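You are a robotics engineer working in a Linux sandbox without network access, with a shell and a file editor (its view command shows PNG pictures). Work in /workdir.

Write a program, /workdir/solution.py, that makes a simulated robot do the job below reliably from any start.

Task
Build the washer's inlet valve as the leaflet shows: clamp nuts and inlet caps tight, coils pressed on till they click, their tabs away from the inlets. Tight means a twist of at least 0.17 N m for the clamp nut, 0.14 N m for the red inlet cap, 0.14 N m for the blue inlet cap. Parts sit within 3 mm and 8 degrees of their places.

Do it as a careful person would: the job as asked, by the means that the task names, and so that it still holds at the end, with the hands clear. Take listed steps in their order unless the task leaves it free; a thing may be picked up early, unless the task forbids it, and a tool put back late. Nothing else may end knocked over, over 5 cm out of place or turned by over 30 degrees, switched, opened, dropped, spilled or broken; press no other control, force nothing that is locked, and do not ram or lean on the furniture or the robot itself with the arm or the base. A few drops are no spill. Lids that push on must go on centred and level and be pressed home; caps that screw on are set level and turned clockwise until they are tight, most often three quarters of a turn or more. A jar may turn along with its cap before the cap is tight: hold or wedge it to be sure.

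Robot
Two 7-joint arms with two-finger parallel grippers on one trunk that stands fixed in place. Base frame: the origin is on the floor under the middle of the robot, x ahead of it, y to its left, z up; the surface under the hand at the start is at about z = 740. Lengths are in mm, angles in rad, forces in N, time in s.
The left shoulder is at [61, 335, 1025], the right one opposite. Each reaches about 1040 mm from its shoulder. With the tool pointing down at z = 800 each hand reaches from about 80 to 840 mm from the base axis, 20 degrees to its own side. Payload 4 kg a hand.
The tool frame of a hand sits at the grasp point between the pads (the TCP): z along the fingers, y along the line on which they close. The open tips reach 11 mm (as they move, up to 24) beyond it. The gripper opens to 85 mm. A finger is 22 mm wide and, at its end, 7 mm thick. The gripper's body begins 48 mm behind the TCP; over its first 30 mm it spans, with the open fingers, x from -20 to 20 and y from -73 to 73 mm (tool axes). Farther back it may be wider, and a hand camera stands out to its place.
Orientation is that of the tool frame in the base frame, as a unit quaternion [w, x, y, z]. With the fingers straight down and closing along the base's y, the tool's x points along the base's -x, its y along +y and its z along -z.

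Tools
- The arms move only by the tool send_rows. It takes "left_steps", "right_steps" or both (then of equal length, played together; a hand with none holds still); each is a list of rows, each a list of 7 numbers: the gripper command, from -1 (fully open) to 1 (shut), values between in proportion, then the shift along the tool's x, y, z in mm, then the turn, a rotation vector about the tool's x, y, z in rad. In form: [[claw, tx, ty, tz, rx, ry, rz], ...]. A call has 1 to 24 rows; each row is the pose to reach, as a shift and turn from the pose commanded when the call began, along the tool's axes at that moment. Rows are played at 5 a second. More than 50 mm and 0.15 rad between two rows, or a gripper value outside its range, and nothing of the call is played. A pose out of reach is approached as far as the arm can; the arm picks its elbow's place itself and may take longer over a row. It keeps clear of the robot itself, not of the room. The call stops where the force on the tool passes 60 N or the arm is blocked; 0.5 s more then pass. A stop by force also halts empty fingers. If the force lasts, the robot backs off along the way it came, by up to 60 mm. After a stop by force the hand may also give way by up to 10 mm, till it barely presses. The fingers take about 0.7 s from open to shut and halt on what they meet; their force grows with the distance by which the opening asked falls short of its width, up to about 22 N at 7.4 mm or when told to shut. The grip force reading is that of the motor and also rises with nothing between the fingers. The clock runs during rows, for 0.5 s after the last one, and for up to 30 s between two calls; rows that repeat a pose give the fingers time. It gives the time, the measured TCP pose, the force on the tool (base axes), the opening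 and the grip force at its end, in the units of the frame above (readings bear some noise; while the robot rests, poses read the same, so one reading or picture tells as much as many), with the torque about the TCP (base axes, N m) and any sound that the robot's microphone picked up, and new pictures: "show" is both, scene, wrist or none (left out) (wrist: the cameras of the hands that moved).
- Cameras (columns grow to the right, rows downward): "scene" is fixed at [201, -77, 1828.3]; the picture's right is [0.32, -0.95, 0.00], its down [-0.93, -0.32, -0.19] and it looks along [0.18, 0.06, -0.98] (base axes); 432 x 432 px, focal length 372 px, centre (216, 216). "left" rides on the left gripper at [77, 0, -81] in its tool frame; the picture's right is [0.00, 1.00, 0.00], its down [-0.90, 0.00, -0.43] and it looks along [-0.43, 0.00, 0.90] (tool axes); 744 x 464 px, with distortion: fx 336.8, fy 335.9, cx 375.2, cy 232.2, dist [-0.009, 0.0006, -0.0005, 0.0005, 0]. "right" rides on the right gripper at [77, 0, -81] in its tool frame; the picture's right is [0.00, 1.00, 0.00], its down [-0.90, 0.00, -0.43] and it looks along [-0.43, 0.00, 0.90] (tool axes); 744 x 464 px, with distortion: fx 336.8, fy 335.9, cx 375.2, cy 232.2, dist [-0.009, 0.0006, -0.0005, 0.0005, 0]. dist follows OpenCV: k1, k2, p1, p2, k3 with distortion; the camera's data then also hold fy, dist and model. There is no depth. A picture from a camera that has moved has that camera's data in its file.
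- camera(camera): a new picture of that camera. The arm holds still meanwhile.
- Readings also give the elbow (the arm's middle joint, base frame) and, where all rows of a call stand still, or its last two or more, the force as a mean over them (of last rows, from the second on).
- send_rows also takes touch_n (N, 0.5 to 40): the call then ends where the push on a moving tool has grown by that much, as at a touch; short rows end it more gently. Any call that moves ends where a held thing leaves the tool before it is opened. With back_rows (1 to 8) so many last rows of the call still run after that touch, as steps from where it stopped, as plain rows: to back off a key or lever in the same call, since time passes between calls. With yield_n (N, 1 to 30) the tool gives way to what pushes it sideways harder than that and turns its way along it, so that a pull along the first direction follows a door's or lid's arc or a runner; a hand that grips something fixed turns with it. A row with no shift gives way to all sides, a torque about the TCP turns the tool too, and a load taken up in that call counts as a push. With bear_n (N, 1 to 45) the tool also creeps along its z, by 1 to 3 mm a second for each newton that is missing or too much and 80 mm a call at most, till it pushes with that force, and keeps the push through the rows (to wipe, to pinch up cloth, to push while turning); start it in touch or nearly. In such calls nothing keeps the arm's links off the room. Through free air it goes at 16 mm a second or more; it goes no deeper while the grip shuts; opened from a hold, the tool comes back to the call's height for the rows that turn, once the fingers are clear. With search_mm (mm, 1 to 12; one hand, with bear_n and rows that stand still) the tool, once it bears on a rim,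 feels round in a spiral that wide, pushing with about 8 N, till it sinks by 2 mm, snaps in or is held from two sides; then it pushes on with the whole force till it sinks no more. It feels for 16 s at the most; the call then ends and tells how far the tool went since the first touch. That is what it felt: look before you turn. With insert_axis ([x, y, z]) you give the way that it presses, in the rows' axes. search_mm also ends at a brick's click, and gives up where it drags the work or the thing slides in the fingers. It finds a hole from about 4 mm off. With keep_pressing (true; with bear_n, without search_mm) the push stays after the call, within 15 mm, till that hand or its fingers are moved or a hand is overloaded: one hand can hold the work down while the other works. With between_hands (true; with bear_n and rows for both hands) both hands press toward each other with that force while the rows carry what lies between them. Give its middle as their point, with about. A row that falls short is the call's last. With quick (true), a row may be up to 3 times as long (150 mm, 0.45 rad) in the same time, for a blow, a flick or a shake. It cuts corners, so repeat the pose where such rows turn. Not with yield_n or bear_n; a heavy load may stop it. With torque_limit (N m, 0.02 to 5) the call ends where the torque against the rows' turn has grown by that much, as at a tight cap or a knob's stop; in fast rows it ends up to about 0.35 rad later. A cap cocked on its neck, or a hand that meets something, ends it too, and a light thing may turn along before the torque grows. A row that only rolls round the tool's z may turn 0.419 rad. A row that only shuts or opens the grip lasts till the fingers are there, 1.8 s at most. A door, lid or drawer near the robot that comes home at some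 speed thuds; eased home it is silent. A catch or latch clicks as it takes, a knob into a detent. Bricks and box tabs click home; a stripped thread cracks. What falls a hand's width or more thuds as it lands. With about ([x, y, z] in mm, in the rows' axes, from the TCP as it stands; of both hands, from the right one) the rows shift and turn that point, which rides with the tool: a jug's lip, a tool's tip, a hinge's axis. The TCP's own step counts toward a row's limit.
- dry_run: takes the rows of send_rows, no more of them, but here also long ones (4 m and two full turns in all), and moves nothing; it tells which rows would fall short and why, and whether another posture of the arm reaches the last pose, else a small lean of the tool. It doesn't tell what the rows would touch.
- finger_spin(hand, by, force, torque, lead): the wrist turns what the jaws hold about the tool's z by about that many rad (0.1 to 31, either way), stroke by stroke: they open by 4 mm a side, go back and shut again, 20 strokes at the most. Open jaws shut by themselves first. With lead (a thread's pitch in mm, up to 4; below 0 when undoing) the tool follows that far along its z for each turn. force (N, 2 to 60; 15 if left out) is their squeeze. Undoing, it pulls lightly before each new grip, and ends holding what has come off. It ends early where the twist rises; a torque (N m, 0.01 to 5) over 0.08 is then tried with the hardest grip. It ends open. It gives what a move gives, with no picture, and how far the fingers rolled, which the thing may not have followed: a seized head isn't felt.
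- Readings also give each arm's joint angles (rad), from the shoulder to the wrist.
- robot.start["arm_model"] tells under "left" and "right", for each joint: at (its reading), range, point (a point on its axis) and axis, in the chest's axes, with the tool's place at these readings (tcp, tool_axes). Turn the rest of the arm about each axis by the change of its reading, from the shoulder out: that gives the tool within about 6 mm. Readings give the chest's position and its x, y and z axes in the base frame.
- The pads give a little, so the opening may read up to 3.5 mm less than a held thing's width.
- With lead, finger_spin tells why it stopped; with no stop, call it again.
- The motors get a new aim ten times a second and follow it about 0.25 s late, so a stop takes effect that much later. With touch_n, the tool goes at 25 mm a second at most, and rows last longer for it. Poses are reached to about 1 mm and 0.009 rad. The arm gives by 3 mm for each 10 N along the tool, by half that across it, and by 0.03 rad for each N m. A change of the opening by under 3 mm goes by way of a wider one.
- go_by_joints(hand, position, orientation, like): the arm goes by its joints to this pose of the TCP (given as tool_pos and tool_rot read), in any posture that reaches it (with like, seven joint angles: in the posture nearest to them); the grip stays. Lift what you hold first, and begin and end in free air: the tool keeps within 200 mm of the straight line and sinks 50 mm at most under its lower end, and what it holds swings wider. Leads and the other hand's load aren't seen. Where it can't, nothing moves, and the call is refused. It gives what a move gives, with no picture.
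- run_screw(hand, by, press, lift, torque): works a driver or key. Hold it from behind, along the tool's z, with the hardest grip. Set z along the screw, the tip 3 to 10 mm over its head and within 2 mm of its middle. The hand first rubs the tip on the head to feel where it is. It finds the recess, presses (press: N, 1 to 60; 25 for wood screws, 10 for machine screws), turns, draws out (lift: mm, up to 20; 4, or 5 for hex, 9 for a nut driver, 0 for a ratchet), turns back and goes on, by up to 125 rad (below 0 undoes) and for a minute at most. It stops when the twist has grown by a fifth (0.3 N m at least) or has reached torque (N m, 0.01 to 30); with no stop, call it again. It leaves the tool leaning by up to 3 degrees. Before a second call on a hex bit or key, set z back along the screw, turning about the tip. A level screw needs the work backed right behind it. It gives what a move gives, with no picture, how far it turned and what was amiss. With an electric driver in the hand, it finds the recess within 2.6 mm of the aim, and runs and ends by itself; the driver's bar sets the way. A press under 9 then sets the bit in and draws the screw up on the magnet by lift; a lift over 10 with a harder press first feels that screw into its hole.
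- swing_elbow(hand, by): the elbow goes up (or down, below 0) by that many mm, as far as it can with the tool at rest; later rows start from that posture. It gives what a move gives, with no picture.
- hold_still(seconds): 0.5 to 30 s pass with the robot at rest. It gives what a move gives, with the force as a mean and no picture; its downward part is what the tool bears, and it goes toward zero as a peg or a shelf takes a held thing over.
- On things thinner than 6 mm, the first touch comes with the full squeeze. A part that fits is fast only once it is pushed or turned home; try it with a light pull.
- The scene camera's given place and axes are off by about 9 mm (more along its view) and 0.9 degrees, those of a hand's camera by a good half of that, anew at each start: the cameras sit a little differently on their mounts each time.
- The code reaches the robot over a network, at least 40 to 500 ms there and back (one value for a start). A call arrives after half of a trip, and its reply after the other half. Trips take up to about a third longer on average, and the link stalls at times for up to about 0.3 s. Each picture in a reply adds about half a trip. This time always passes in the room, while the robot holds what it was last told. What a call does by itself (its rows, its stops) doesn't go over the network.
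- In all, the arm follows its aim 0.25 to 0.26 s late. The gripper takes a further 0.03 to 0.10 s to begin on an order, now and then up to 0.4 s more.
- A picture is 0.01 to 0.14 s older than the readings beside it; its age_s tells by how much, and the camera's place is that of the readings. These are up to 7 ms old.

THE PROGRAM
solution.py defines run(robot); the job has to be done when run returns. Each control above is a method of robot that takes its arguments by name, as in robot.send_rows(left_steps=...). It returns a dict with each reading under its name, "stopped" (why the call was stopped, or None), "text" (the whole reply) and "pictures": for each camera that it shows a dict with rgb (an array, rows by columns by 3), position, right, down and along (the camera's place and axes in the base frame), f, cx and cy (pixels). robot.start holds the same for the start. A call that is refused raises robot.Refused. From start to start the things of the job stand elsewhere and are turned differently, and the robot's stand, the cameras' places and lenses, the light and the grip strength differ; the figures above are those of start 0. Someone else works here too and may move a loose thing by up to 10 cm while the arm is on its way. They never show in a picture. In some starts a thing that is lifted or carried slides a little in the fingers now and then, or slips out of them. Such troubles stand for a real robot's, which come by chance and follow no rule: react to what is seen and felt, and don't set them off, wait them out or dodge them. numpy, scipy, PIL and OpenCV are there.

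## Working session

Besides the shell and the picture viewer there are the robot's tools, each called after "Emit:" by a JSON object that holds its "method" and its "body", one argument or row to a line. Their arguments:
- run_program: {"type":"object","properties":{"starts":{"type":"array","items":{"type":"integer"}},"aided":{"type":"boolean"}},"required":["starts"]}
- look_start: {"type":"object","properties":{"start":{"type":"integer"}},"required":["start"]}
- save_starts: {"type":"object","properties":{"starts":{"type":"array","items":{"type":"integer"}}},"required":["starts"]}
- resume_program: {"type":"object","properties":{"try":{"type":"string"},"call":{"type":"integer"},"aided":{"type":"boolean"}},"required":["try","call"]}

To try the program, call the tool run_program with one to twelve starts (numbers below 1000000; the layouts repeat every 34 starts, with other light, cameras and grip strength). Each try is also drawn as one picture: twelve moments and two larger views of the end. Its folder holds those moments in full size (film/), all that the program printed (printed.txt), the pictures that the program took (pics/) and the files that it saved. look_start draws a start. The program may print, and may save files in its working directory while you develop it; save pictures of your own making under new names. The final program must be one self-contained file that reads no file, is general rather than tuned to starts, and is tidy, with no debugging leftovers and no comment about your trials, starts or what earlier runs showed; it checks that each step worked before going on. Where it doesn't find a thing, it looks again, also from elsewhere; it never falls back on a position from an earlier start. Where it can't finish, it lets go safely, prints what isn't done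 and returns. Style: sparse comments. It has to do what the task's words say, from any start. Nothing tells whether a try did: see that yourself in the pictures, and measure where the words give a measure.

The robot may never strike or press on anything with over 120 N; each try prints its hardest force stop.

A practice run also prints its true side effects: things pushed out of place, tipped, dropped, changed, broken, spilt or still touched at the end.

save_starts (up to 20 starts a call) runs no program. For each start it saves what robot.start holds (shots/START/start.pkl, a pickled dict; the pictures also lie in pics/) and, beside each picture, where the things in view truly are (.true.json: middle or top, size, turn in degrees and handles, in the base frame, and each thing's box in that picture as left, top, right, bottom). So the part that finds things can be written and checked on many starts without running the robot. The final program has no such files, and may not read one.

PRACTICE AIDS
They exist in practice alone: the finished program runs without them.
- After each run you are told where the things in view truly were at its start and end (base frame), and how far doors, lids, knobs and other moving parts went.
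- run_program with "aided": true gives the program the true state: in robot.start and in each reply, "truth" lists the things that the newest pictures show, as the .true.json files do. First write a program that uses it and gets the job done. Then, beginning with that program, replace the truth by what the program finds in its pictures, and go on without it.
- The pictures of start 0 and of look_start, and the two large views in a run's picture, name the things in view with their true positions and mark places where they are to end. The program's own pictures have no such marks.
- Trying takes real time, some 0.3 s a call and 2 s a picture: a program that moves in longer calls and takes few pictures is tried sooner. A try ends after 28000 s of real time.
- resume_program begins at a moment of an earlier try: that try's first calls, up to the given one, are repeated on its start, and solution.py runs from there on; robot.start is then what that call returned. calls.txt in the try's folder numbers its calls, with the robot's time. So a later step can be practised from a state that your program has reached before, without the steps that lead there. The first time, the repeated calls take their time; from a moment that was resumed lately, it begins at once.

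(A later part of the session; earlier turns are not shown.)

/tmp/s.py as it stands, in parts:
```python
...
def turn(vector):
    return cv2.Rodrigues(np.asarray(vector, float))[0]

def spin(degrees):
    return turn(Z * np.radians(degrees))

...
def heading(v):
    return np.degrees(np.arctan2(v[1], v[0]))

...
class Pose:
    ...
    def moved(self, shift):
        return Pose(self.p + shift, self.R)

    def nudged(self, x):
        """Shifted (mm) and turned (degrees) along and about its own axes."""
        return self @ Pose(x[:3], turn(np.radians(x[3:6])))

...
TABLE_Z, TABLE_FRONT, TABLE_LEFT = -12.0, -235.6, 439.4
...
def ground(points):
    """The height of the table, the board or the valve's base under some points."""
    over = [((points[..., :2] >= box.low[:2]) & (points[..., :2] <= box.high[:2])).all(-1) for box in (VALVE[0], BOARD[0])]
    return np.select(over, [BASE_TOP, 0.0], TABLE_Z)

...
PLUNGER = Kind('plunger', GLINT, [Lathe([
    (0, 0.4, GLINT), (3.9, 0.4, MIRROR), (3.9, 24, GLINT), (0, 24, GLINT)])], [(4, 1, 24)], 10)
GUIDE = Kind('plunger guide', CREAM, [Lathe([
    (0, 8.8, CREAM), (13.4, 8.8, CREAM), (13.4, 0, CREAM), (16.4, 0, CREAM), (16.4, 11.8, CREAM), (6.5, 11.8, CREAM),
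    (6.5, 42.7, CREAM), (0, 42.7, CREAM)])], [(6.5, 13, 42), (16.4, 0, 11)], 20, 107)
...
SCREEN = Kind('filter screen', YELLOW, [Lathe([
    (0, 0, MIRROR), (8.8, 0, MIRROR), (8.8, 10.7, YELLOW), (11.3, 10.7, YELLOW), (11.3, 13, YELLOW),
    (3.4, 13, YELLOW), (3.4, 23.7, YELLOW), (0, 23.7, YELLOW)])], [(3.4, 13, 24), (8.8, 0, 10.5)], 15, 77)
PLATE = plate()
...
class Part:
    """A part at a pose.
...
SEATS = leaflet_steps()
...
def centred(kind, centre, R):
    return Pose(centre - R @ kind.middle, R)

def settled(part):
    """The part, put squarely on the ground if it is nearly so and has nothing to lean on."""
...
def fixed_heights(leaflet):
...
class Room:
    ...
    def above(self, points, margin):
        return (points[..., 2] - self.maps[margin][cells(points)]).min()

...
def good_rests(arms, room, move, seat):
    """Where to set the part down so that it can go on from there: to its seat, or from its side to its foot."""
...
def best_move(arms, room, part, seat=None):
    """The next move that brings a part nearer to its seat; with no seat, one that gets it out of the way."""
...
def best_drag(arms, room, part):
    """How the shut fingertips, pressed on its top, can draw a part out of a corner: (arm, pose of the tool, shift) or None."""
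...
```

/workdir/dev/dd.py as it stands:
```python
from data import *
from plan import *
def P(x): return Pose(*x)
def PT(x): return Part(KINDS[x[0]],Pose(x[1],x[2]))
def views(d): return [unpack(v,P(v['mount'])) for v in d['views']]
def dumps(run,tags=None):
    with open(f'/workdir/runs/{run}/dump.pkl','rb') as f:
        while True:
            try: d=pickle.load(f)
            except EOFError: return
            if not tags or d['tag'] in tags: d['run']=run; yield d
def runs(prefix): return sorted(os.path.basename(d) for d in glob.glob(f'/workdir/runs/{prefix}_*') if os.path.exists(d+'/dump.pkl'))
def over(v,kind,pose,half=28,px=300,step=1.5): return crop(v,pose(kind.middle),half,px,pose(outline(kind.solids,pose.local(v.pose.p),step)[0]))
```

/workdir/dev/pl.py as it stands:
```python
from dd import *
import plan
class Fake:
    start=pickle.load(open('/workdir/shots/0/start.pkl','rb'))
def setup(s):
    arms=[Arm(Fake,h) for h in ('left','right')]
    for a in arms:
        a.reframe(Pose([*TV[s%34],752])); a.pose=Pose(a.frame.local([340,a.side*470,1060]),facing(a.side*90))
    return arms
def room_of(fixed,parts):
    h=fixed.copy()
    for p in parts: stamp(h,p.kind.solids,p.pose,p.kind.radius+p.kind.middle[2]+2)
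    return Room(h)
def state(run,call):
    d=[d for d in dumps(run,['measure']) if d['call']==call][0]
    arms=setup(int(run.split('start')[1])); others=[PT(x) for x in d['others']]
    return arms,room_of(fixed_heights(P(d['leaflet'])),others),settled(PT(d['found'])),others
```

```bash
cd /workdir/dev && cat > chain.py <<'EOF'
from pl import *
rng=np.random.default_rng(int(sys.argv[1])); N=int(sys.argv[2]); zone=sys.argv[3]
R_=runs('022')+runs('019'); cache={}
for n in range(N):
    run=R_[rng.integers(len(R_))]
    if run not in cache:
        d=next(dumps(run,['survey'])); cache[run]=([PT(x) for x in d['loose']],fixed_heights(P(d['leaflet'])))
    loose,fixed=cache[run]; loose=list(loose); arms=setup(int(run.split('start')[1]))
    i=rng.choice([k for k in range(19) if SEATS[k].kind is not PLATE]); seat=SEATS[i]; kind=seat.kind
    for s in SEATS[:i+1]:
        c=[p for p in loose if p.kind is s.kind]
        if c: loose.remove(c[0])
    room=room_of(fixed,loose+SEATS[:i])
    for _ in range(3000):
        tilt=rng.choice([0,kind.lying,kind.lying,180]) if kind not in (GUIDE,SCREEN,PLUNGER) else rng.choice([0,kind.lying,kind.lying])
        R=spin(rng.uniform(0,360))@turn(Y*np.radians(tilt))@spin(rng.uniform(0,360) if tilt in(0,180) else rng.choice([-1,1])*rng.uniform(55,180))
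        c=np.array([rng.uniform(-225,180),rng.uniform(-440,425),0]) if zone=='all' else np.array([rng.uniform(-100,110),rng.uniform(-150,150),0])
        pose=centred(kind,c,R); g=ground(pose(kind.hull))
        if np.ptp(g)>0: continue
        pose=pose.moved((g[0]-pose(kind.hull)[:,2].min())*Z)
        if room.above(pose(kind.skin),0)>-0.3 and pose(kind.skin)[:,0].min()>TABLE_FRONT: break
    else: continue
    part=Part(kind,pose); c0=part.centre.round(); steps=[]; t=time.time()
    for k in range(5):
        m=best_move(arms,room,part,seat)
        if not m:
            free=room_of(fixed,SEATS[:i])
            if k==0 and best_move(arms,free,part,seat): steps.append('neighbour'); break
            r=best_drag(arms,room,part)
            if not r: steps.append('NONE'); break
            steps.append('drag'); part=Part(kind,part.pose.moved(r[2]*0.45)); continue
        if m.rest is None: steps.append('ok'); break
        steps.append(m.rest); tool=next(good_rests(arms,room,m,seat)); part=settled(Part(kind,(tool@m.held).nudged(np.r_[rng.normal(0,.5,2),0,0,0,0])))
    print(run[-2:],kind.name,c0,'tilt',tilt,'head %.0f'%heading(pose.axis),steps,'%.0fs'%(time.time()-t),flush=True)
EOF
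(python3 chain.py 1 150 all > /tmp/c1.txt 2>&1 &); timeout 560 python3 chain.py 2 150 valve > /tmp/c2.txt 2>&1; for f in /tmp/c1.txt /tmp/c2.txt; do wc -l $f; grep -o '\[[^]]*\] [0-9]*s$' $f | sed 's/ [0-9]*s$//' | sort | uniq -c | sort -rn; done; grep -h -v "'ok'\]\|neighbour" /tmp/c1.txt /tmp/c2.txt | head -60
```

```text
150 /tmp/c1.txt
     57 [0, 'ok']
     40 ['ok']
     39 [90, 0, 'ok']
      8 [107, 0, 'ok']
      4 [77, 0, 'ok']
      1 ['neighbour']
      1 ['drag', 90, 0, 'ok']
86 /tmp/c2.txt
     28 ['ok']
     22 [0, 'ok']
     18 [90, 0, 'ok']
      3 [107, 0, 'ok']
      2 [77, 0, 'ok']
      2 ['neighbour']
      2 ['drag', 90, 0, 'ok']
      2 ['drag', 'ok']
      2 ['drag', 'drag', 90, 0, 'ok']
      1 ['drag', 77, 0, 'ok']
      1 ['drag', 'drag', 77, 0, 'ok']
      1 ['drag', 'drag', 0, 'ok']
      1 ['drag', 'drag', 'drag', 'drag', 90]
      1 ['NONE']
18 diaphragm [-15.   6.  20.] tilt 180 head 64 ['drag', 'drag', 'drag', 'drag', 90] 11s
t3 plunger [28. 83. 25.] tilt 0 head 0 ['NONE'] 7s
```

Emit:
{"method": "run_program", "body": {
  "starts": [21,25,28,33,8,10,17,22,30,18],
  "aided": true
}}

```text
start 21: the program ran to its end; ended at 1754 s after 768 calls; force stops 0; side effects: none; picture: runs/027_start21/film.png
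truly, at the start (base frame, mm): rubber diaphragm middle [612.0, 504.0, 746.0], turned -51.0 degrees; steel plunger middle [343.0, 476.0, 752.0], turned -10.0 degrees; plunger guide middle [347.0, 244.0, 774.0], turned 161.0 degrees; rubber diaphragm middle [650.0, 194.0, 752.0], turned 15.0 degrees; steel plunger middle [460.0, 474.0, 752.0], turned 99.0 degrees; plunger guide middle [450.0, 320.0, 774.0], turned 42.0 degrees; rubber diaphragm middle [663.0, 141.0, 746.0], turned -49.0 degrees; steel plunger middle [419.0, 490.0, 752.0], turned 172.0 degrees; plunger guide middle [669.0, 301.0, 762.0], turned -114.0 degrees; retainer plate middle [400.0, 46.0, 758.0], turned -95.0 degrees; filter screen middle [384.0, -177.0, 764.0], turned 94.0 degrees; filter screen middle [348.0, -252.0, 752.0], turned 177.0 degrees; red solenoid coil middle [571.0, -285.0, 753.0], turned -73.0 degrees; green solenoid coil middle [509.0, -174.0, 765.0], turned -42.0 degrees; blue solenoid coil middle [549.0, -82.0, 765.0], turned 154.0 degrees; clamp nut middle [343.0, -208.0, 762.0], turned 1.0 degrees
truly, at the end (base frame, mm): plunger guide middle [560.0, 62.0, 818.0], turned 160.0 degrees; plunger guide middle [560.0, 110.0, 818.0], turned 28.0 degrees; plunger guide middle [560.0, 158.0, 818.0], turned -99.0 degrees; retainer plate middle [560.0, 110.0, 804.0], turned -90.0 degrees; red solenoid coil middle [566.0, 158.0, 824.0], turned -91.0 degrees; green solenoid coil middle [566.0, 110.0, 824.0], turned -89.0 degrees; blue solenoid coil middle [566.0, 62.0, 824.0], turned -90.0 degrees; clamp nut middle [560.0, 15.0, 820.0], turned -81.0 degrees; red inlet cap middle [502.0, 150.0, 800.0], turned -111.0 degrees; clamp nut middle [560.0, 205.0, 820.0], turned 91.0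 degrees; blue inlet cap middle [502.0, 70.0, 800.0], turned 140.0 degrees
The valve is built.

start 25: the program ran to its end; ended at 1845 s after 750 calls; force stops 0; side effects: none; picture: runs/027_start25/film.png
truly, at the start (base frame, mm): rubber diaphragm middle [487.0, 186.0, 758.0], turned -12.0 degrees; steel plunger middle [320.0, 203.0, 752.0], turned 101.0 degrees; plunger guide middle [660.0, 198.0, 762.0], turned 145.0 degrees; rubber diaphragm middle [534.0, 159.0, 758.0], turned 105.0 degrees; steel plunger middle [453.0, -16.0, 764.0], turned -157.0 degrees; plunger guide middle [628.0, 71.0, 774.0], turned -25.0 degrees; rubber diaphragm middle [650.0, -117.0, 752.0], turned -109.0 degrees; steel plunger middle [666.0, -171.0, 752.0], turned -117.0 degrees; plunger guide middle [657.0, 273.0, 762.0], turned 61.0 degrees; retainer plate middle [357.0, -103.0, 758.0], turned 85.0 degrees; filter screen middle [431.0, -319.0, 764.0], turned 115.0 degrees; filter screen middle [447.0, -394.0, 764.0], turned -168.0 degrees; red solenoid coil middle [625.0, -337.0, 765.0], turned -18.0 degrees; green solenoid coil middle [570.0, -485.0, 753.0], turned -62.0 degrees; blue solenoid coil middle [665.0, -411.0, 753.0], turned 122.0 degrees; clamp nut middle [441.0, -89.0, 762.0], turned 27.0 degrees
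truly, at the end (base frame, mm): plunger guide middle [560.0, -89.0, 818.0], turned 100.0 degrees; plunger guide middle [560.0, -41.0, 818.0], turned -7.0 degrees; plunger guide middle [560.0, -137.0, 818.0], turned 16.0 degrees; retainer plate middle [560.0, -89.0, 804.0], turned 90.0 degrees; filter screen middle [502.0, -50.0, 798.0], turned 160.0 degrees; red inlet cap middle [502.0, -50.0, 800.0], turned -55.0 degrees; clamp nut middle [560.0, -185.0, 820.0], turned 77.0 degrees
The valve is built.

start 28: the program ran to its end; ended at 2270 s after 1034 calls; force stops 0; side effects: none; picture: runs/027_start28/film.png
truly, at the start (base frame, mm): rubber diaphragm middle [458.0, 275.0, 758.0], turned -78.0 degrees; steel plunger middle [736.0, 215.0, 752.0], turned 12.0 degrees; plunger guide middle [570.0, 244.0, 774.0], turned 108.0 degrees; rubber diaphragm middle [457.0, 391.0, 746.0], turned -174.0 degrees; steel plunger middle [621.0, 379.0, 752.0], turned 121.0 degrees; plunger guide middle [746.0, 157.0, 752.0], turned -96.0 degrees; rubber diaphragm middle [417.0, 232.0, 758.0], turned -6.0 degrees; steel plunger middle [677.0, 309.0, 764.0], turned -41.0 degrees; plunger guide middle [371.0, 147.0, 767.0], turned -161.0 degrees; retainer plate middle [461.0, 41.0, 758.0], turned 92.0 degrees; filter screen middle [600.0, -373.0, 752.0], turned -77.0 degrees; filter screen middle [496.0, -270.0, 764.0], turned 57.0 degrees; red solenoid coil middle [426.0, -188.0, 765.0], turned -23.0 degrees; green solenoid coil middle [435.0, -110.0, 765.0], turned -129.0 degrees; blue solenoid coil middle [713.0, -198.0, 753.0], turned 159.0 degrees; clamp nut middle [372.0, -353.0, 750.0], turned -165.0 degrees
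truly, at the end (base frame, mm): plunger guide middle [610.0, 58.0, 818.0], turned 168.0 degrees; plunger guide middle [610.0, -38.0, 818.0], turned 60.0 degrees; plunger guide middle [610.0, 10.0, 818.0], turned 167.0 degrees; retainer plate middle [611.0, 11.0, 804.0], turned 90.0 degrees; red solenoid coil middle [616.0, 58.0, 824.0], turned -89.0 degrees; green solenoid coil middle [616.0, 10.0, 824.0], turned -89.0 degrees; blue solenoid coil middle [616.0, -38.0, 824.0], turned -89.0 degrees; clamp nut middle [610.0, -85.0, 820.0], turned -172.0 degrees; red inlet cap middle [552.0, 50.0, 800.0], turned -26.0 degrees; clamp nut middle [610.0, 105.0, 820.0], turned -83.0 degrees; blue inlet cap middle [552.0, -30.0, 800.0], turned 51.0 degrees
Setback with the plunger: the plunger did not stay on its seat
The valve is built.

start 33: the program ran to its end; ended at 2285 s after 918 calls; force stops 0; side effects: none; picture: runs/027_start33/film.png
truly, at the start (base frame, mm): rubber diaphragm middle [364.0, 221.0, 746.0], turned 88.0 degrees; steel plunger middle [518.0, 305.0, 764.0], turned 161.0 degrees; plunger guide middle [382.0, 489.0, 762.0], turned 32.0 degrees; rubber diaphragm middle [579.0, 381.0, 758.0], turned -135.0 degrees; steel plunger middle [671.0, 177.0, 764.0], turned 88.0 degrees; plunger guide middle [370.0, 294.0, 762.0], turned -27.0 degrees; rubber diaphragm middle [375.0, 113.0, 746.0], turned 120.0 degrees; steel plunger middle [497.0, 154.0, 764.0], turned 112.0 degrees; plunger guide middle [551.0, 482.0, 762.0], turned 66.0 degrees; retainer plate middle [440.0, 110.0, 758.0], turned -90.0 degrees; filter screen middle [380.0, 65.0, 752.0], turned 124.0 degrees; filter screen middle [718.0, 83.0, 752.0], turned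 101.0 degrees; red solenoid coil middle [412.0, -207.0, 765.0], turned 34.0 degrees; green solenoid coil middle [720.0, -83.0, 753.0], turned -92.0 degrees; blue solenoid coil middle [559.0, -262.0, 753.0], turned -22.0 degrees; clamp nut middle [397.0, -285.0, 750.0], turned -107.0 degrees
truly, at the end (base frame, mm): plunger guide middle [610.0, 62.0, 818.0], turned 16.0 degrees; plunger guide middle [610.0, 158.0, 818.0], turned -44.0 degrees; plunger guide middle [610.0, 110.0, 818.0], turned 65.0 degrees; retainer plate middle [610.0, 109.0, 804.0], turned 90.0 degrees; filter screen middle [553.0, 70.0, 798.0], turned 64.0 degrees; filter screen middle [552.0, 150.0, 798.0], turned 175.0 degrees; red solenoid coil middle [616.0, 158.0, 824.0], turned -91.0 degrees; green solenoid coil middle [616.0, 110.0, 824.0], turned -89.0 degrees; blue solenoid coil middle [616.0, 62.0, 824.0], turned -90.0 degrees; clamp nut middle [610.0, 15.0, 820.0], turned 172.0 degrees; red inlet cap middle [552.0, 150.0, 800.0], turned -95.0 degrees; clamp nut middle [610.0, 205.0, 820.0], turned -55.0 degrees; blue inlet cap middle [552.0, 70.0, 800.0], turned -11.0 degrees
Setback with the diaphragm: the diaphragm was not caught as meant
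Setback with the diaphragm: stopped in row 7 (left hand): the held thing left the tool; the commanded pose is now the measured one
Setback with the clamp nut: the clamp nut slipped out of the fingers
The valve is built.

start 8: the program ran to its end; ended at 1731 s after 786 calls; force stops 0; side effects: none; picture: runs/027_start8/film.png
truly, at the start (base frame, mm): rubber diaphragm middle [337.0, 365.0, 746.0], turned -9.0 degrees; steel plunger middle [528.0, 128.0, 764.0], turned -163.0 degrees; plunger guide middle [448.0, 133.0, 774.0], turned -24.0 degrees; rubber diaphragm middle [454.0, 227.0, 758.0], turned 70.0 degrees; steel plunger middle [559.0, 277.0, 764.0], turned 75.0 degrees; plunger guide middle [660.0, 256.0, 762.0], turned 40.0 degrees; rubber diaphragm middle [646.0, 340.0, 746.0], turned -102.0 degrees; steel plunger middle [351.0, 318.0, 752.0], turned -68.0 degrees; plunger guide middle [433.0, 331.0, 767.0], turned -170.0 degrees; retainer plate middle [390.0, -40.0, 758.0], turned -90.0 degrees; filter screen middle [367.0, -323.0, 764.0], turned -80.0 degrees; filter screen middle [631.0, -155.0, 764.0], turned 44.0 degrees; red solenoid coil middle [324.0, -267.0, 753.0], turned -14.0 degrees; green solenoid coil middle [403.0, -234.0, 765.0], turned 174.0 degrees; blue solenoid coil middle [553.0, -296.0, 765.0], turned -54.0 degrees; clamp nut middle [327.0, -84.0, 750.0], turned -163.0 degrees
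truly, at the end (base frame, mm): plunger guide middle [560.0, 8.0, 818.0], turned -9.0 degrees; plunger guide middle [560.0, -40.0, 818.0], turned 10.0 degrees; plunger guide middle [560.0, -88.0, 818.0], turned 60.0 degrees; retainer plate middle [560.0, -41.0, 804.0], turned -90.0 degrees; filter screen middle [502.0, 1.0, 798.0], turned 73.0 degrees; red solenoid coil middle [566.0, 8.0, 824.0], turned -90.0 degrees; green solenoid coil middle [566.0, -40.0, 824.0], turned -90.0 degrees; clamp nut middle [560.0, -135.0, 820.0], turned -173.0 degrees; red inlet cap middle [502.0, 0.0, 800.0], turned -145.0 degrees; clamp nut middle [560.0, 55.0, 820.0], turned -39.0 degrees; blue inlet cap middle [502.0, -80.0, 800.0], turned 51.0 degrees
The valve is built.

start 10: the program ran to its end; ended at 3272 s after 2031 calls; force stops 0; side effects: none; picture: runs/027_start10/film.png
truly, at the start (base frame, mm): rubber diaphragm middle [469.0, 243.0, 758.0], turned 69.0 degrees; steel plunger middle [579.0, 306.0, 764.0], turned 21.0 degrees; plunger guide middle [710.0, 150.0, 767.0], turned -45.0 degrees; rubber diaphragm middle [512.0, 403.0, 746.0], turned 7.0 degrees; steel plunger middle [685.0, 253.0, 764.0], turned -68.0 degrees; plunger guide middle [649.0, 380.0, 767.0], turned -18.0 degrees; rubber diaphragm middle [599.0, 248.0, 758.0], turned 67.0 degrees; steel plunger middle [373.0, -90.0, 752.0], turned -167.0 degrees; plunger guide middle [413.0, 269.0, 774.0], turned 12.0 degrees; retainer plate middle [440.0, 10.0, 758.0], turned -90.0 degrees; filter screen middle [391.0, -229.0, 764.0], turned 36.0 degrees; filter screen middle [376.0, -152.0, 752.0], turned -136.0 degrees; red solenoid coil middle [378.0, -280.0, 761.0],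 turned -90.0 degrees; green solenoid coil middle [451.0, -373.0, 753.0], turned -167.0 degrees; blue solenoid coil middle [678.0, -362.0, 753.0], turned 62.0 degrees; clamp nut middle [595.0, -326.0, 762.0], turned -106.0 degrees
truly, at the end (base frame, mm): rubber diaphragm middle [610.0, 10.0, 798.0], turned 71.0 degrees; steel plunger middle [613.0, 191.0, 764.0], turned -124.0 degrees; plunger guide middle [757.0, 194.0, 762.0], turned -59.0 degrees; rubber diaphragm middle [610.0, -38.0, 798.0], turned 9.0 degrees; steel plunger middle [610.0, 58.0, 810.0], turned -18.0 degrees; plunger guide middle [649.0, 380.0, 767.0], turned -17.0 degrees; rubber diaphragm middle [610.0, 57.0, 798.0], turned -156.0 degrees; steel plunger middle [477.0, 177.0, 756.0], turned -30.0 degrees; plunger guide middle [413.0, 269.0, 774.0], turned 12.0 degrees; retainer plate middle [440.0, 10.0, 758.0], turned -90.0 degrees; filter screen middle [391.0, -229.0, 764.0], turned 36.0 degrees; filter screen middle [376.0, -152.0, 752.0], turned -136.0 degrees; red solenoid coil middle [374.0, -281.0, 753.0], turned -90.0 degrees; green solenoid coil middle [451.0, -373.0, 753.0], turned -167.0 degrees; blue solenoid coil middle [678.0, -362.0, 753.0], turned 62.0 degrees; clamp nut middle [595.0, -326.0, 762.0], turned -106.0 degrees
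Setback with the plunger: the plunger did not stay on its seat
Setback with the plunger: the plunger did not stay on its seat
Setback with the plunger: the plunger did not stay on its seat
Setback with the plunger: the plunger was not caught as meant
Setback with the plunger: the plunger was not caught as meant
Setback with the plunger: the plunger did not stay on its seat
Setback with the plunger: the plunger did not stay on its seat
Setback with the plunger: the plunger does not go home
Setback with the plunger: the plunger does not go home
Setback with the plunger: the plunger did not stay on its seat
Setback with the plunger: the plunger did not stay on its seat
Setback with the plunger: the plunger is not where it was seen
Setback with the plunger: the plunger is no longer where it was seen
Setback with the plunger: the plunger does not go home
Not done: plunger, plunger, plunger, plunger guide, plunger guide, plunger guide, retainer plate, clamp nut, clamp nut, red coil, green coil, blue coil, filter screen, filter screen, red inlet cap, blue inlet cap

start 17: the program ran to its end; ended at 2093 s after 863 calls; force stops 0; side effects: none; picture: runs/027_start17/film.png
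truly, at the start (base frame, mm): rubber diaphragm middle [508.0, 271.0, 758.0], turned -78.0 degrees; steel plunger middle [565.0, 443.0, 752.0], turned 18.0 degrees; plunger guide middle [629.0, 430.0, 762.0], turned 95.0 degrees; rubber diaphragm middle [371.0, 262.0, 746.0], turned -172.0 degrees; steel plunger middle [507.0, 461.0, 752.0], turned 150.0 degrees; plunger guide middle [649.0, 210.0, 774.0], turned -178.0 degrees; rubber diaphragm middle [422.0, 420.0, 752.0], turned -8.0 degrees; steel plunger middle [702.0, 283.0, 752.0], turned 32.0 degrees; plunger guide middle [409.0, 369.0, 774.0], turned 84.0 degrees; retainer plate middle [447.0, 66.0, 758.0], turned -73.0 degrees; filter screen middle [647.0, -346.0, 752.0], turned 80.0 degrees; filter screen middle [709.0, -57.0, 752.0], turned 36.0 degrees; red solenoid coil middle [366.0, -194.0, 756.0], turned 71.0 degrees; green solenoid coil middle [394.0, -305.0, 759.0], turned -92.0 degrees; blue solenoid coil middle [675.0, -135.0, 765.0], turned -10.0 degrees; clamp nut middle [505.0, -205.0, 762.0], turned -163.0 degrees
truly, at the end (base frame, mm): plunger guide middle [610.0, 13.0, 818.0], turned 65.0 degrees; plunger guide middle [610.0, 108.0, 818.0], turned -162.0 degrees; plunger guide middle [611.0, 61.0, 818.0], turned 54.0 degrees; retainer plate middle [610.0, 61.0, 804.0], turned -90.0 degrees; filter screen middle [553.0, 101.0, 798.0], turned 80.0 degrees; red solenoid coil middle [616.0, 108.0, 824.0], turned -91.0 degrees; green solenoid coil middle [616.0, 60.0, 824.0], turned -89.0 degrees; blue solenoid coil middle [616.0, 12.0, 824.0], turned -89.0 degrees; clamp nut middle [610.0, 155.0, 820.0], turned -118.0 degrees; red inlet cap middle [552.0, 100.0, 800.0], turned -27.0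 degrees; clamp nut middle [610.0, -35.0, 820.0], turned 118.0 degrees; blue inlet cap middle [552.0, 20.0, 800.0], turned -130.0 degrees
The valve is built.

start 22: the program ran to its end; ended at 1826 s after 903 calls; force stops 0; side effects: none; picture: runs/027_start22/film.png
truly, at the start (base frame, mm): rubber diaphragm middle [406.0, 302.0, 746.0], turned 11.0 degrees; steel plunger middle [346.0, 158.0, 764.0], turned 20.0 degrees; plunger guide middle [480.0, 226.0, 774.0], turned 123.0 degrees; rubber diaphragm middle [620.0, 307.0, 746.0], turned 62.0 degrees; steel plunger middle [394.0, 207.0, 764.0], turned 147.0 degrees; plunger guide middle [543.0, 216.0, 774.0], turned 139.0 degrees; rubber diaphragm middle [603.0, -24.0, 752.0], turned -89.0 degrees; steel plunger middle [343.0, 206.0, 764.0], turned -171.0 degrees; plunger guide middle [316.0, 291.0, 762.0], turned -55.0 degrees; retainer plate middle [337.0, -71.0, 758.0], turned 81.0 degrees; filter screen middle [621.0, -254.0, 751.0], turned 89.0 degrees; filter screen middle [607.0, -201.0, 752.0], turned -117.0 degrees; red solenoid coil middle [267.0, -346.0, 753.0], turned -10.0 degrees; green solenoid coil middle [356.0, -411.0, 765.0], turned -7.0 degrees; blue solenoid coil middle [512.0, -325.0, 765.0], turned -180.0 degrees; clamp nut middle [304.0, -257.0, 762.0], turned 110.0 degrees
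truly, at the end (base frame, mm): steel plunger middle [563.0, 68.0, 756.0], turned -130.0 degrees; plunger guide middle [510.0, -90.0, 818.0], turned 123.0 degrees; plunger guide middle [511.0, -42.0, 818.0], turned 136.0 degrees; plunger guide middle [510.0, -138.0, 818.0], turned -55.0 degrees; retainer plate middle [510.0, -89.0, 804.0], turned 90.0 degrees; filter screen middle [453.0, -130.0, 798.0], turned -38.0 degrees; filter screen middle [453.0, -50.0, 798.0], turned -87.0 degrees; red solenoid coil middle [516.0, -42.0, 824.0], turned -90.0 degrees; green solenoid coil middle [516.0, -90.0, 824.0], turned -89.0 degrees; blue solenoid coil middle [516.0, -138.0, 824.0], turned -89.0 degrees; clamp nut middle [510.0, 5.0, 820.0], turned 143.0 degrees; red inlet cap middle [452.0, -50.0, 800.0], turned 65.0 degrees; clamp nut middle [510.0, -185.0, 820.0], turned 118.0 degrees; blue inlet cap middle [452.0, -130.0, 800.0], turned -162.0 degrees
Setback with the plunger guide: the plunger guide does not go home
The valve is built.

start 30: the program ran to its end; ended at 1907 s after 771 calls; force stops 0; side effects: none; picture: runs/027_start30/film.png
truly, at the start (base frame, mm): rubber diaphragm middle [704.0, 297.0, 746.0], turned -12.0 degrees; steel plunger middle [628.0, 317.0, 764.0], turned 126.0 degrees; plunger guide middle [658.0, 72.0, 762.0], turned -114.0 degrees; rubber diaphragm middle [651.0, 409.0, 746.0], turned 66.0 degrees; steel plunger middle [323.0, 234.0, 752.0], turned -89.0 degrees; plunger guide middle [427.0, 348.0, 774.0], turned -51.0 degrees; rubber diaphragm middle [364.0, 416.0, 746.0], turned 89.0 degrees; steel plunger middle [670.0, 30.0, 752.0], turned 118.0 degrees; plunger guide middle [453.0, 172.0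, 774.0], turned 44.0 degrees; retainer plate middle [342.0, -11.0, 758.0], turned -80.0 degrees; filter screen middle [438.0, -241.0, 764.0], turned -109.0 degrees; filter screen middle [441.0, -133.0, 764.0], turned 47.0 degrees; red solenoid coil middle [516.0, -242.0, 765.0], turned -160.0 degrees; green solenoid coil middle [549.0, -366.0, 753.0], turned 14.0 degrees; blue solenoid coil middle [650.0, 147.0, 753.0], turned 85.0 degrees; clamp nut middle [425.0, 57.0, 762.0], turned -112.0 degrees
truly, at the end (base frame, mm): plunger guide middle [560.0, 58.0, 818.0], turned -114.0 degrees; plunger guide middle [560.0, -38.0, 818.0], turned -51.0 degrees; plunger guide middle [560.0, 10.0, 818.0], turned -72.0 degrees; retainer plate middle [559.0, 9.0, 804.0], turned -90.0 degrees; filter screen middle [503.0, -30.0, 798.0], turned -109.0 degrees; red solenoid coil middle [566.0, 58.0, 824.0], turned -90.0 degrees; green solenoid coil middle [566.0, 10.0, 824.0], turned -90.0 degrees; blue solenoid coil middle [566.0, -38.0, 824.0], turned -89.0 degrees; clamp nut middle [560.0, 105.0, 820.0], turned -78.0 degrees; red inlet cap middle [502.0, 50.0, 800.0], turned -115.0 degrees; clamp nut middle [560.0, -85.0, 820.0], turned -33.0 degrees; blue inlet cap middle [502.0, -30.0, 800.0], turned -98.0 degrees
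Setback with the plunger guide: the plunger guide is no longer where it was seen
The valve is built.

start 18: the program ran to its end; ended at 2144 s after 843 calls; force stops 0; side effects: none; picture: runs/027_start18/film.png
truly, at the start (base frame, mm): rubber diaphragm middle [479.0, 319.0, 758.0], turned 178.0 degrees; steel plunger middle [398.0, 104.0, 764.0], turned -20.0 degrees; plunger guide middle [305.0, 356.0, 774.0], turned -130.0 degrees; rubber diaphragm middle [503.0, 196.0, 758.0], turned 174.0 degrees; steel plunger middle [271.0, 310.0, 744.0], turned -90.0 degrees; plunger guide middle [557.0, 383.0, 762.0], turned -178.0 degrees; rubber diaphragm middle [315.0, 193.0, 758.0], turned -11.0 degrees; steel plunger middle [361.0, 395.0, 752.0], turned -79.0 degrees; plunger guide middle [427.0, 393.0, 762.0], turned -153.0 degrees; retainer plate middle [335.0, 46.0, 758.0], turned 101.0 degrees; filter screen middle [320.0, -284.0, 764.0], turned 79.0 degrees; filter screen middle [378.0, -177.0, 764.0], turned -69.0 degrees; red solenoid coil middle [607.0, -112.0, 753.0], turned 150.0 degrees; green solenoid coil middle [582.0, -372.0, 753.0], turned 99.0 degrees; blue solenoid coil middle [545.0, -254.0, 765.0], turned -87.0 degrees; clamp nut middle [273.0, -239.0, 750.0], turned 21.0 degrees
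truly, at the end (base frame, mm): plunger guide middle [510.0, -38.0, 818.0], turned -176.0 degrees; plunger guide middle [510.0, 58.0, 818.0], turned 151.0 degrees; plunger guide middle [510.0, 10.0, 818.0], turned 178.0 degrees; retainer plate middle [510.0, 10.0, 804.0], turned 90.0 degrees; filter screen middle [453.0, -30.0, 798.0], turned 65.0 degrees; filter screen middle [453.0, 51.0, 798.0], turned -24.0 degrees; red solenoid coil middle [516.0, 58.0, 824.0], turned -90.0 degrees; blue solenoid coil middle [516.0, -38.0, 824.0], turned -90.0 degrees; clamp nut middle [510.0, -85.0, 820.0], turned 125.0 degrees; red inlet cap middle [452.0, 50.0, 800.0], turned -101.0 degrees; clamp nut middle [510.0, 105.0, 820.0], turned -174.0 degrees; blue inlet cap middle [452.0, -30.0, 800.0], turned 172.0 degrees
Setback with the diaphragm: the diaphragm is no longer where it was seen
Setback with the plunger: the plunger slipped out of the fingers
The valve is built.
```

```bash
cd /workdir/dev; ls; wc -l *.py | tail -40; cat lg.sh; cat seg.sh
```

```text
arm.py
base0.py
bg.py
build.sh
cal.pkl
cal2.pkl
calib.py
chain.py
clues.py
data.py
dbg.py
dd.py
ev.sh
exp1.py
exp2.py
fit2.py
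fitdims.py
fitfix.py
fitparts.py
fix.json
geom.py
job.py
job_v1.py
leaf.pkl
lg.sh
log.py
mkresume.py
parts.py
pl.py
plan.py
po.pkl
po2.pkl
recal.pkl
recal.py
room.py
seg.sh
shapes.py
slips.py
st.py
stats.py
sub.py
sv.py
t1.py
t2.py
t3.py
t4.py
tc.py
th.py
ti.py
tm.py
tm2.py
tp.py
tq.py
tr.py
truevalves.npy
tv.py
ty.py
tz.py
valves.npy
view.py
view0.py
    66 exp1.py
    46 exp2.py
    31 fit2.py
    33 fitdims.py
    78 fitfix.py
    52 fitparts.py
   202 geom.py
   604 job.py
   409 job_v1.py
    26 log.py
    28 mkresume.py
   117 parts.py
    17 pl.py
   237 plan.py
    21 recal.py
   107 room.py
    46 shapes.py
     9 slips.py
    23 st.py
    28 stats.py
     2 sub.py
     7 sv.py
    10 t1.py
    23 t2.py
    21 t3.py
     7 t4.py
     9 tc.py
     9 th.py
    13 ti.py
    16 tm.py
    13 tm2.py
    34 tp.py
    12 tq.py
    19 tr.py
    23 tv.py
    15 ty.py
    10 tz.py
   200 view.py
    63 view0.py
  3479 total
#!/bin/bash
# lg.sh run pattern [maxbytes] [width]
grep -E -- "$2" /workdir/runs/$1/log.txt | sed 's/\[ /[/g; s/\. / /g; s/\.\]/]/g; s/ \]/]/g; s/-0\([] ]\)/0\1/g; s/; the commanded pose.*one//; s/TRUE-est/T/; s/ None$//' | cut -c1-${4:-150} | head -c ${3:-4000}
#!/bin/bash
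# seg.sh run regex before after [width] [nth]
n=$(grep -n -E -- "$2" /workdir/runs/$1/log.txt | sed -n "${6:-1}p" | cut -d: -f1)
sed -n "$((n-$3)),$((n+$4))p" /workdir/runs/$1/log.txt | sed 's/\[ /[/g; s/\. / /g; s/\.\]/]/g; s/ \]/]/g; s/; the commanded pose.*one//; s/TRUE-est/T/; s/ None$//' | cut -c1-${5:-140}
```

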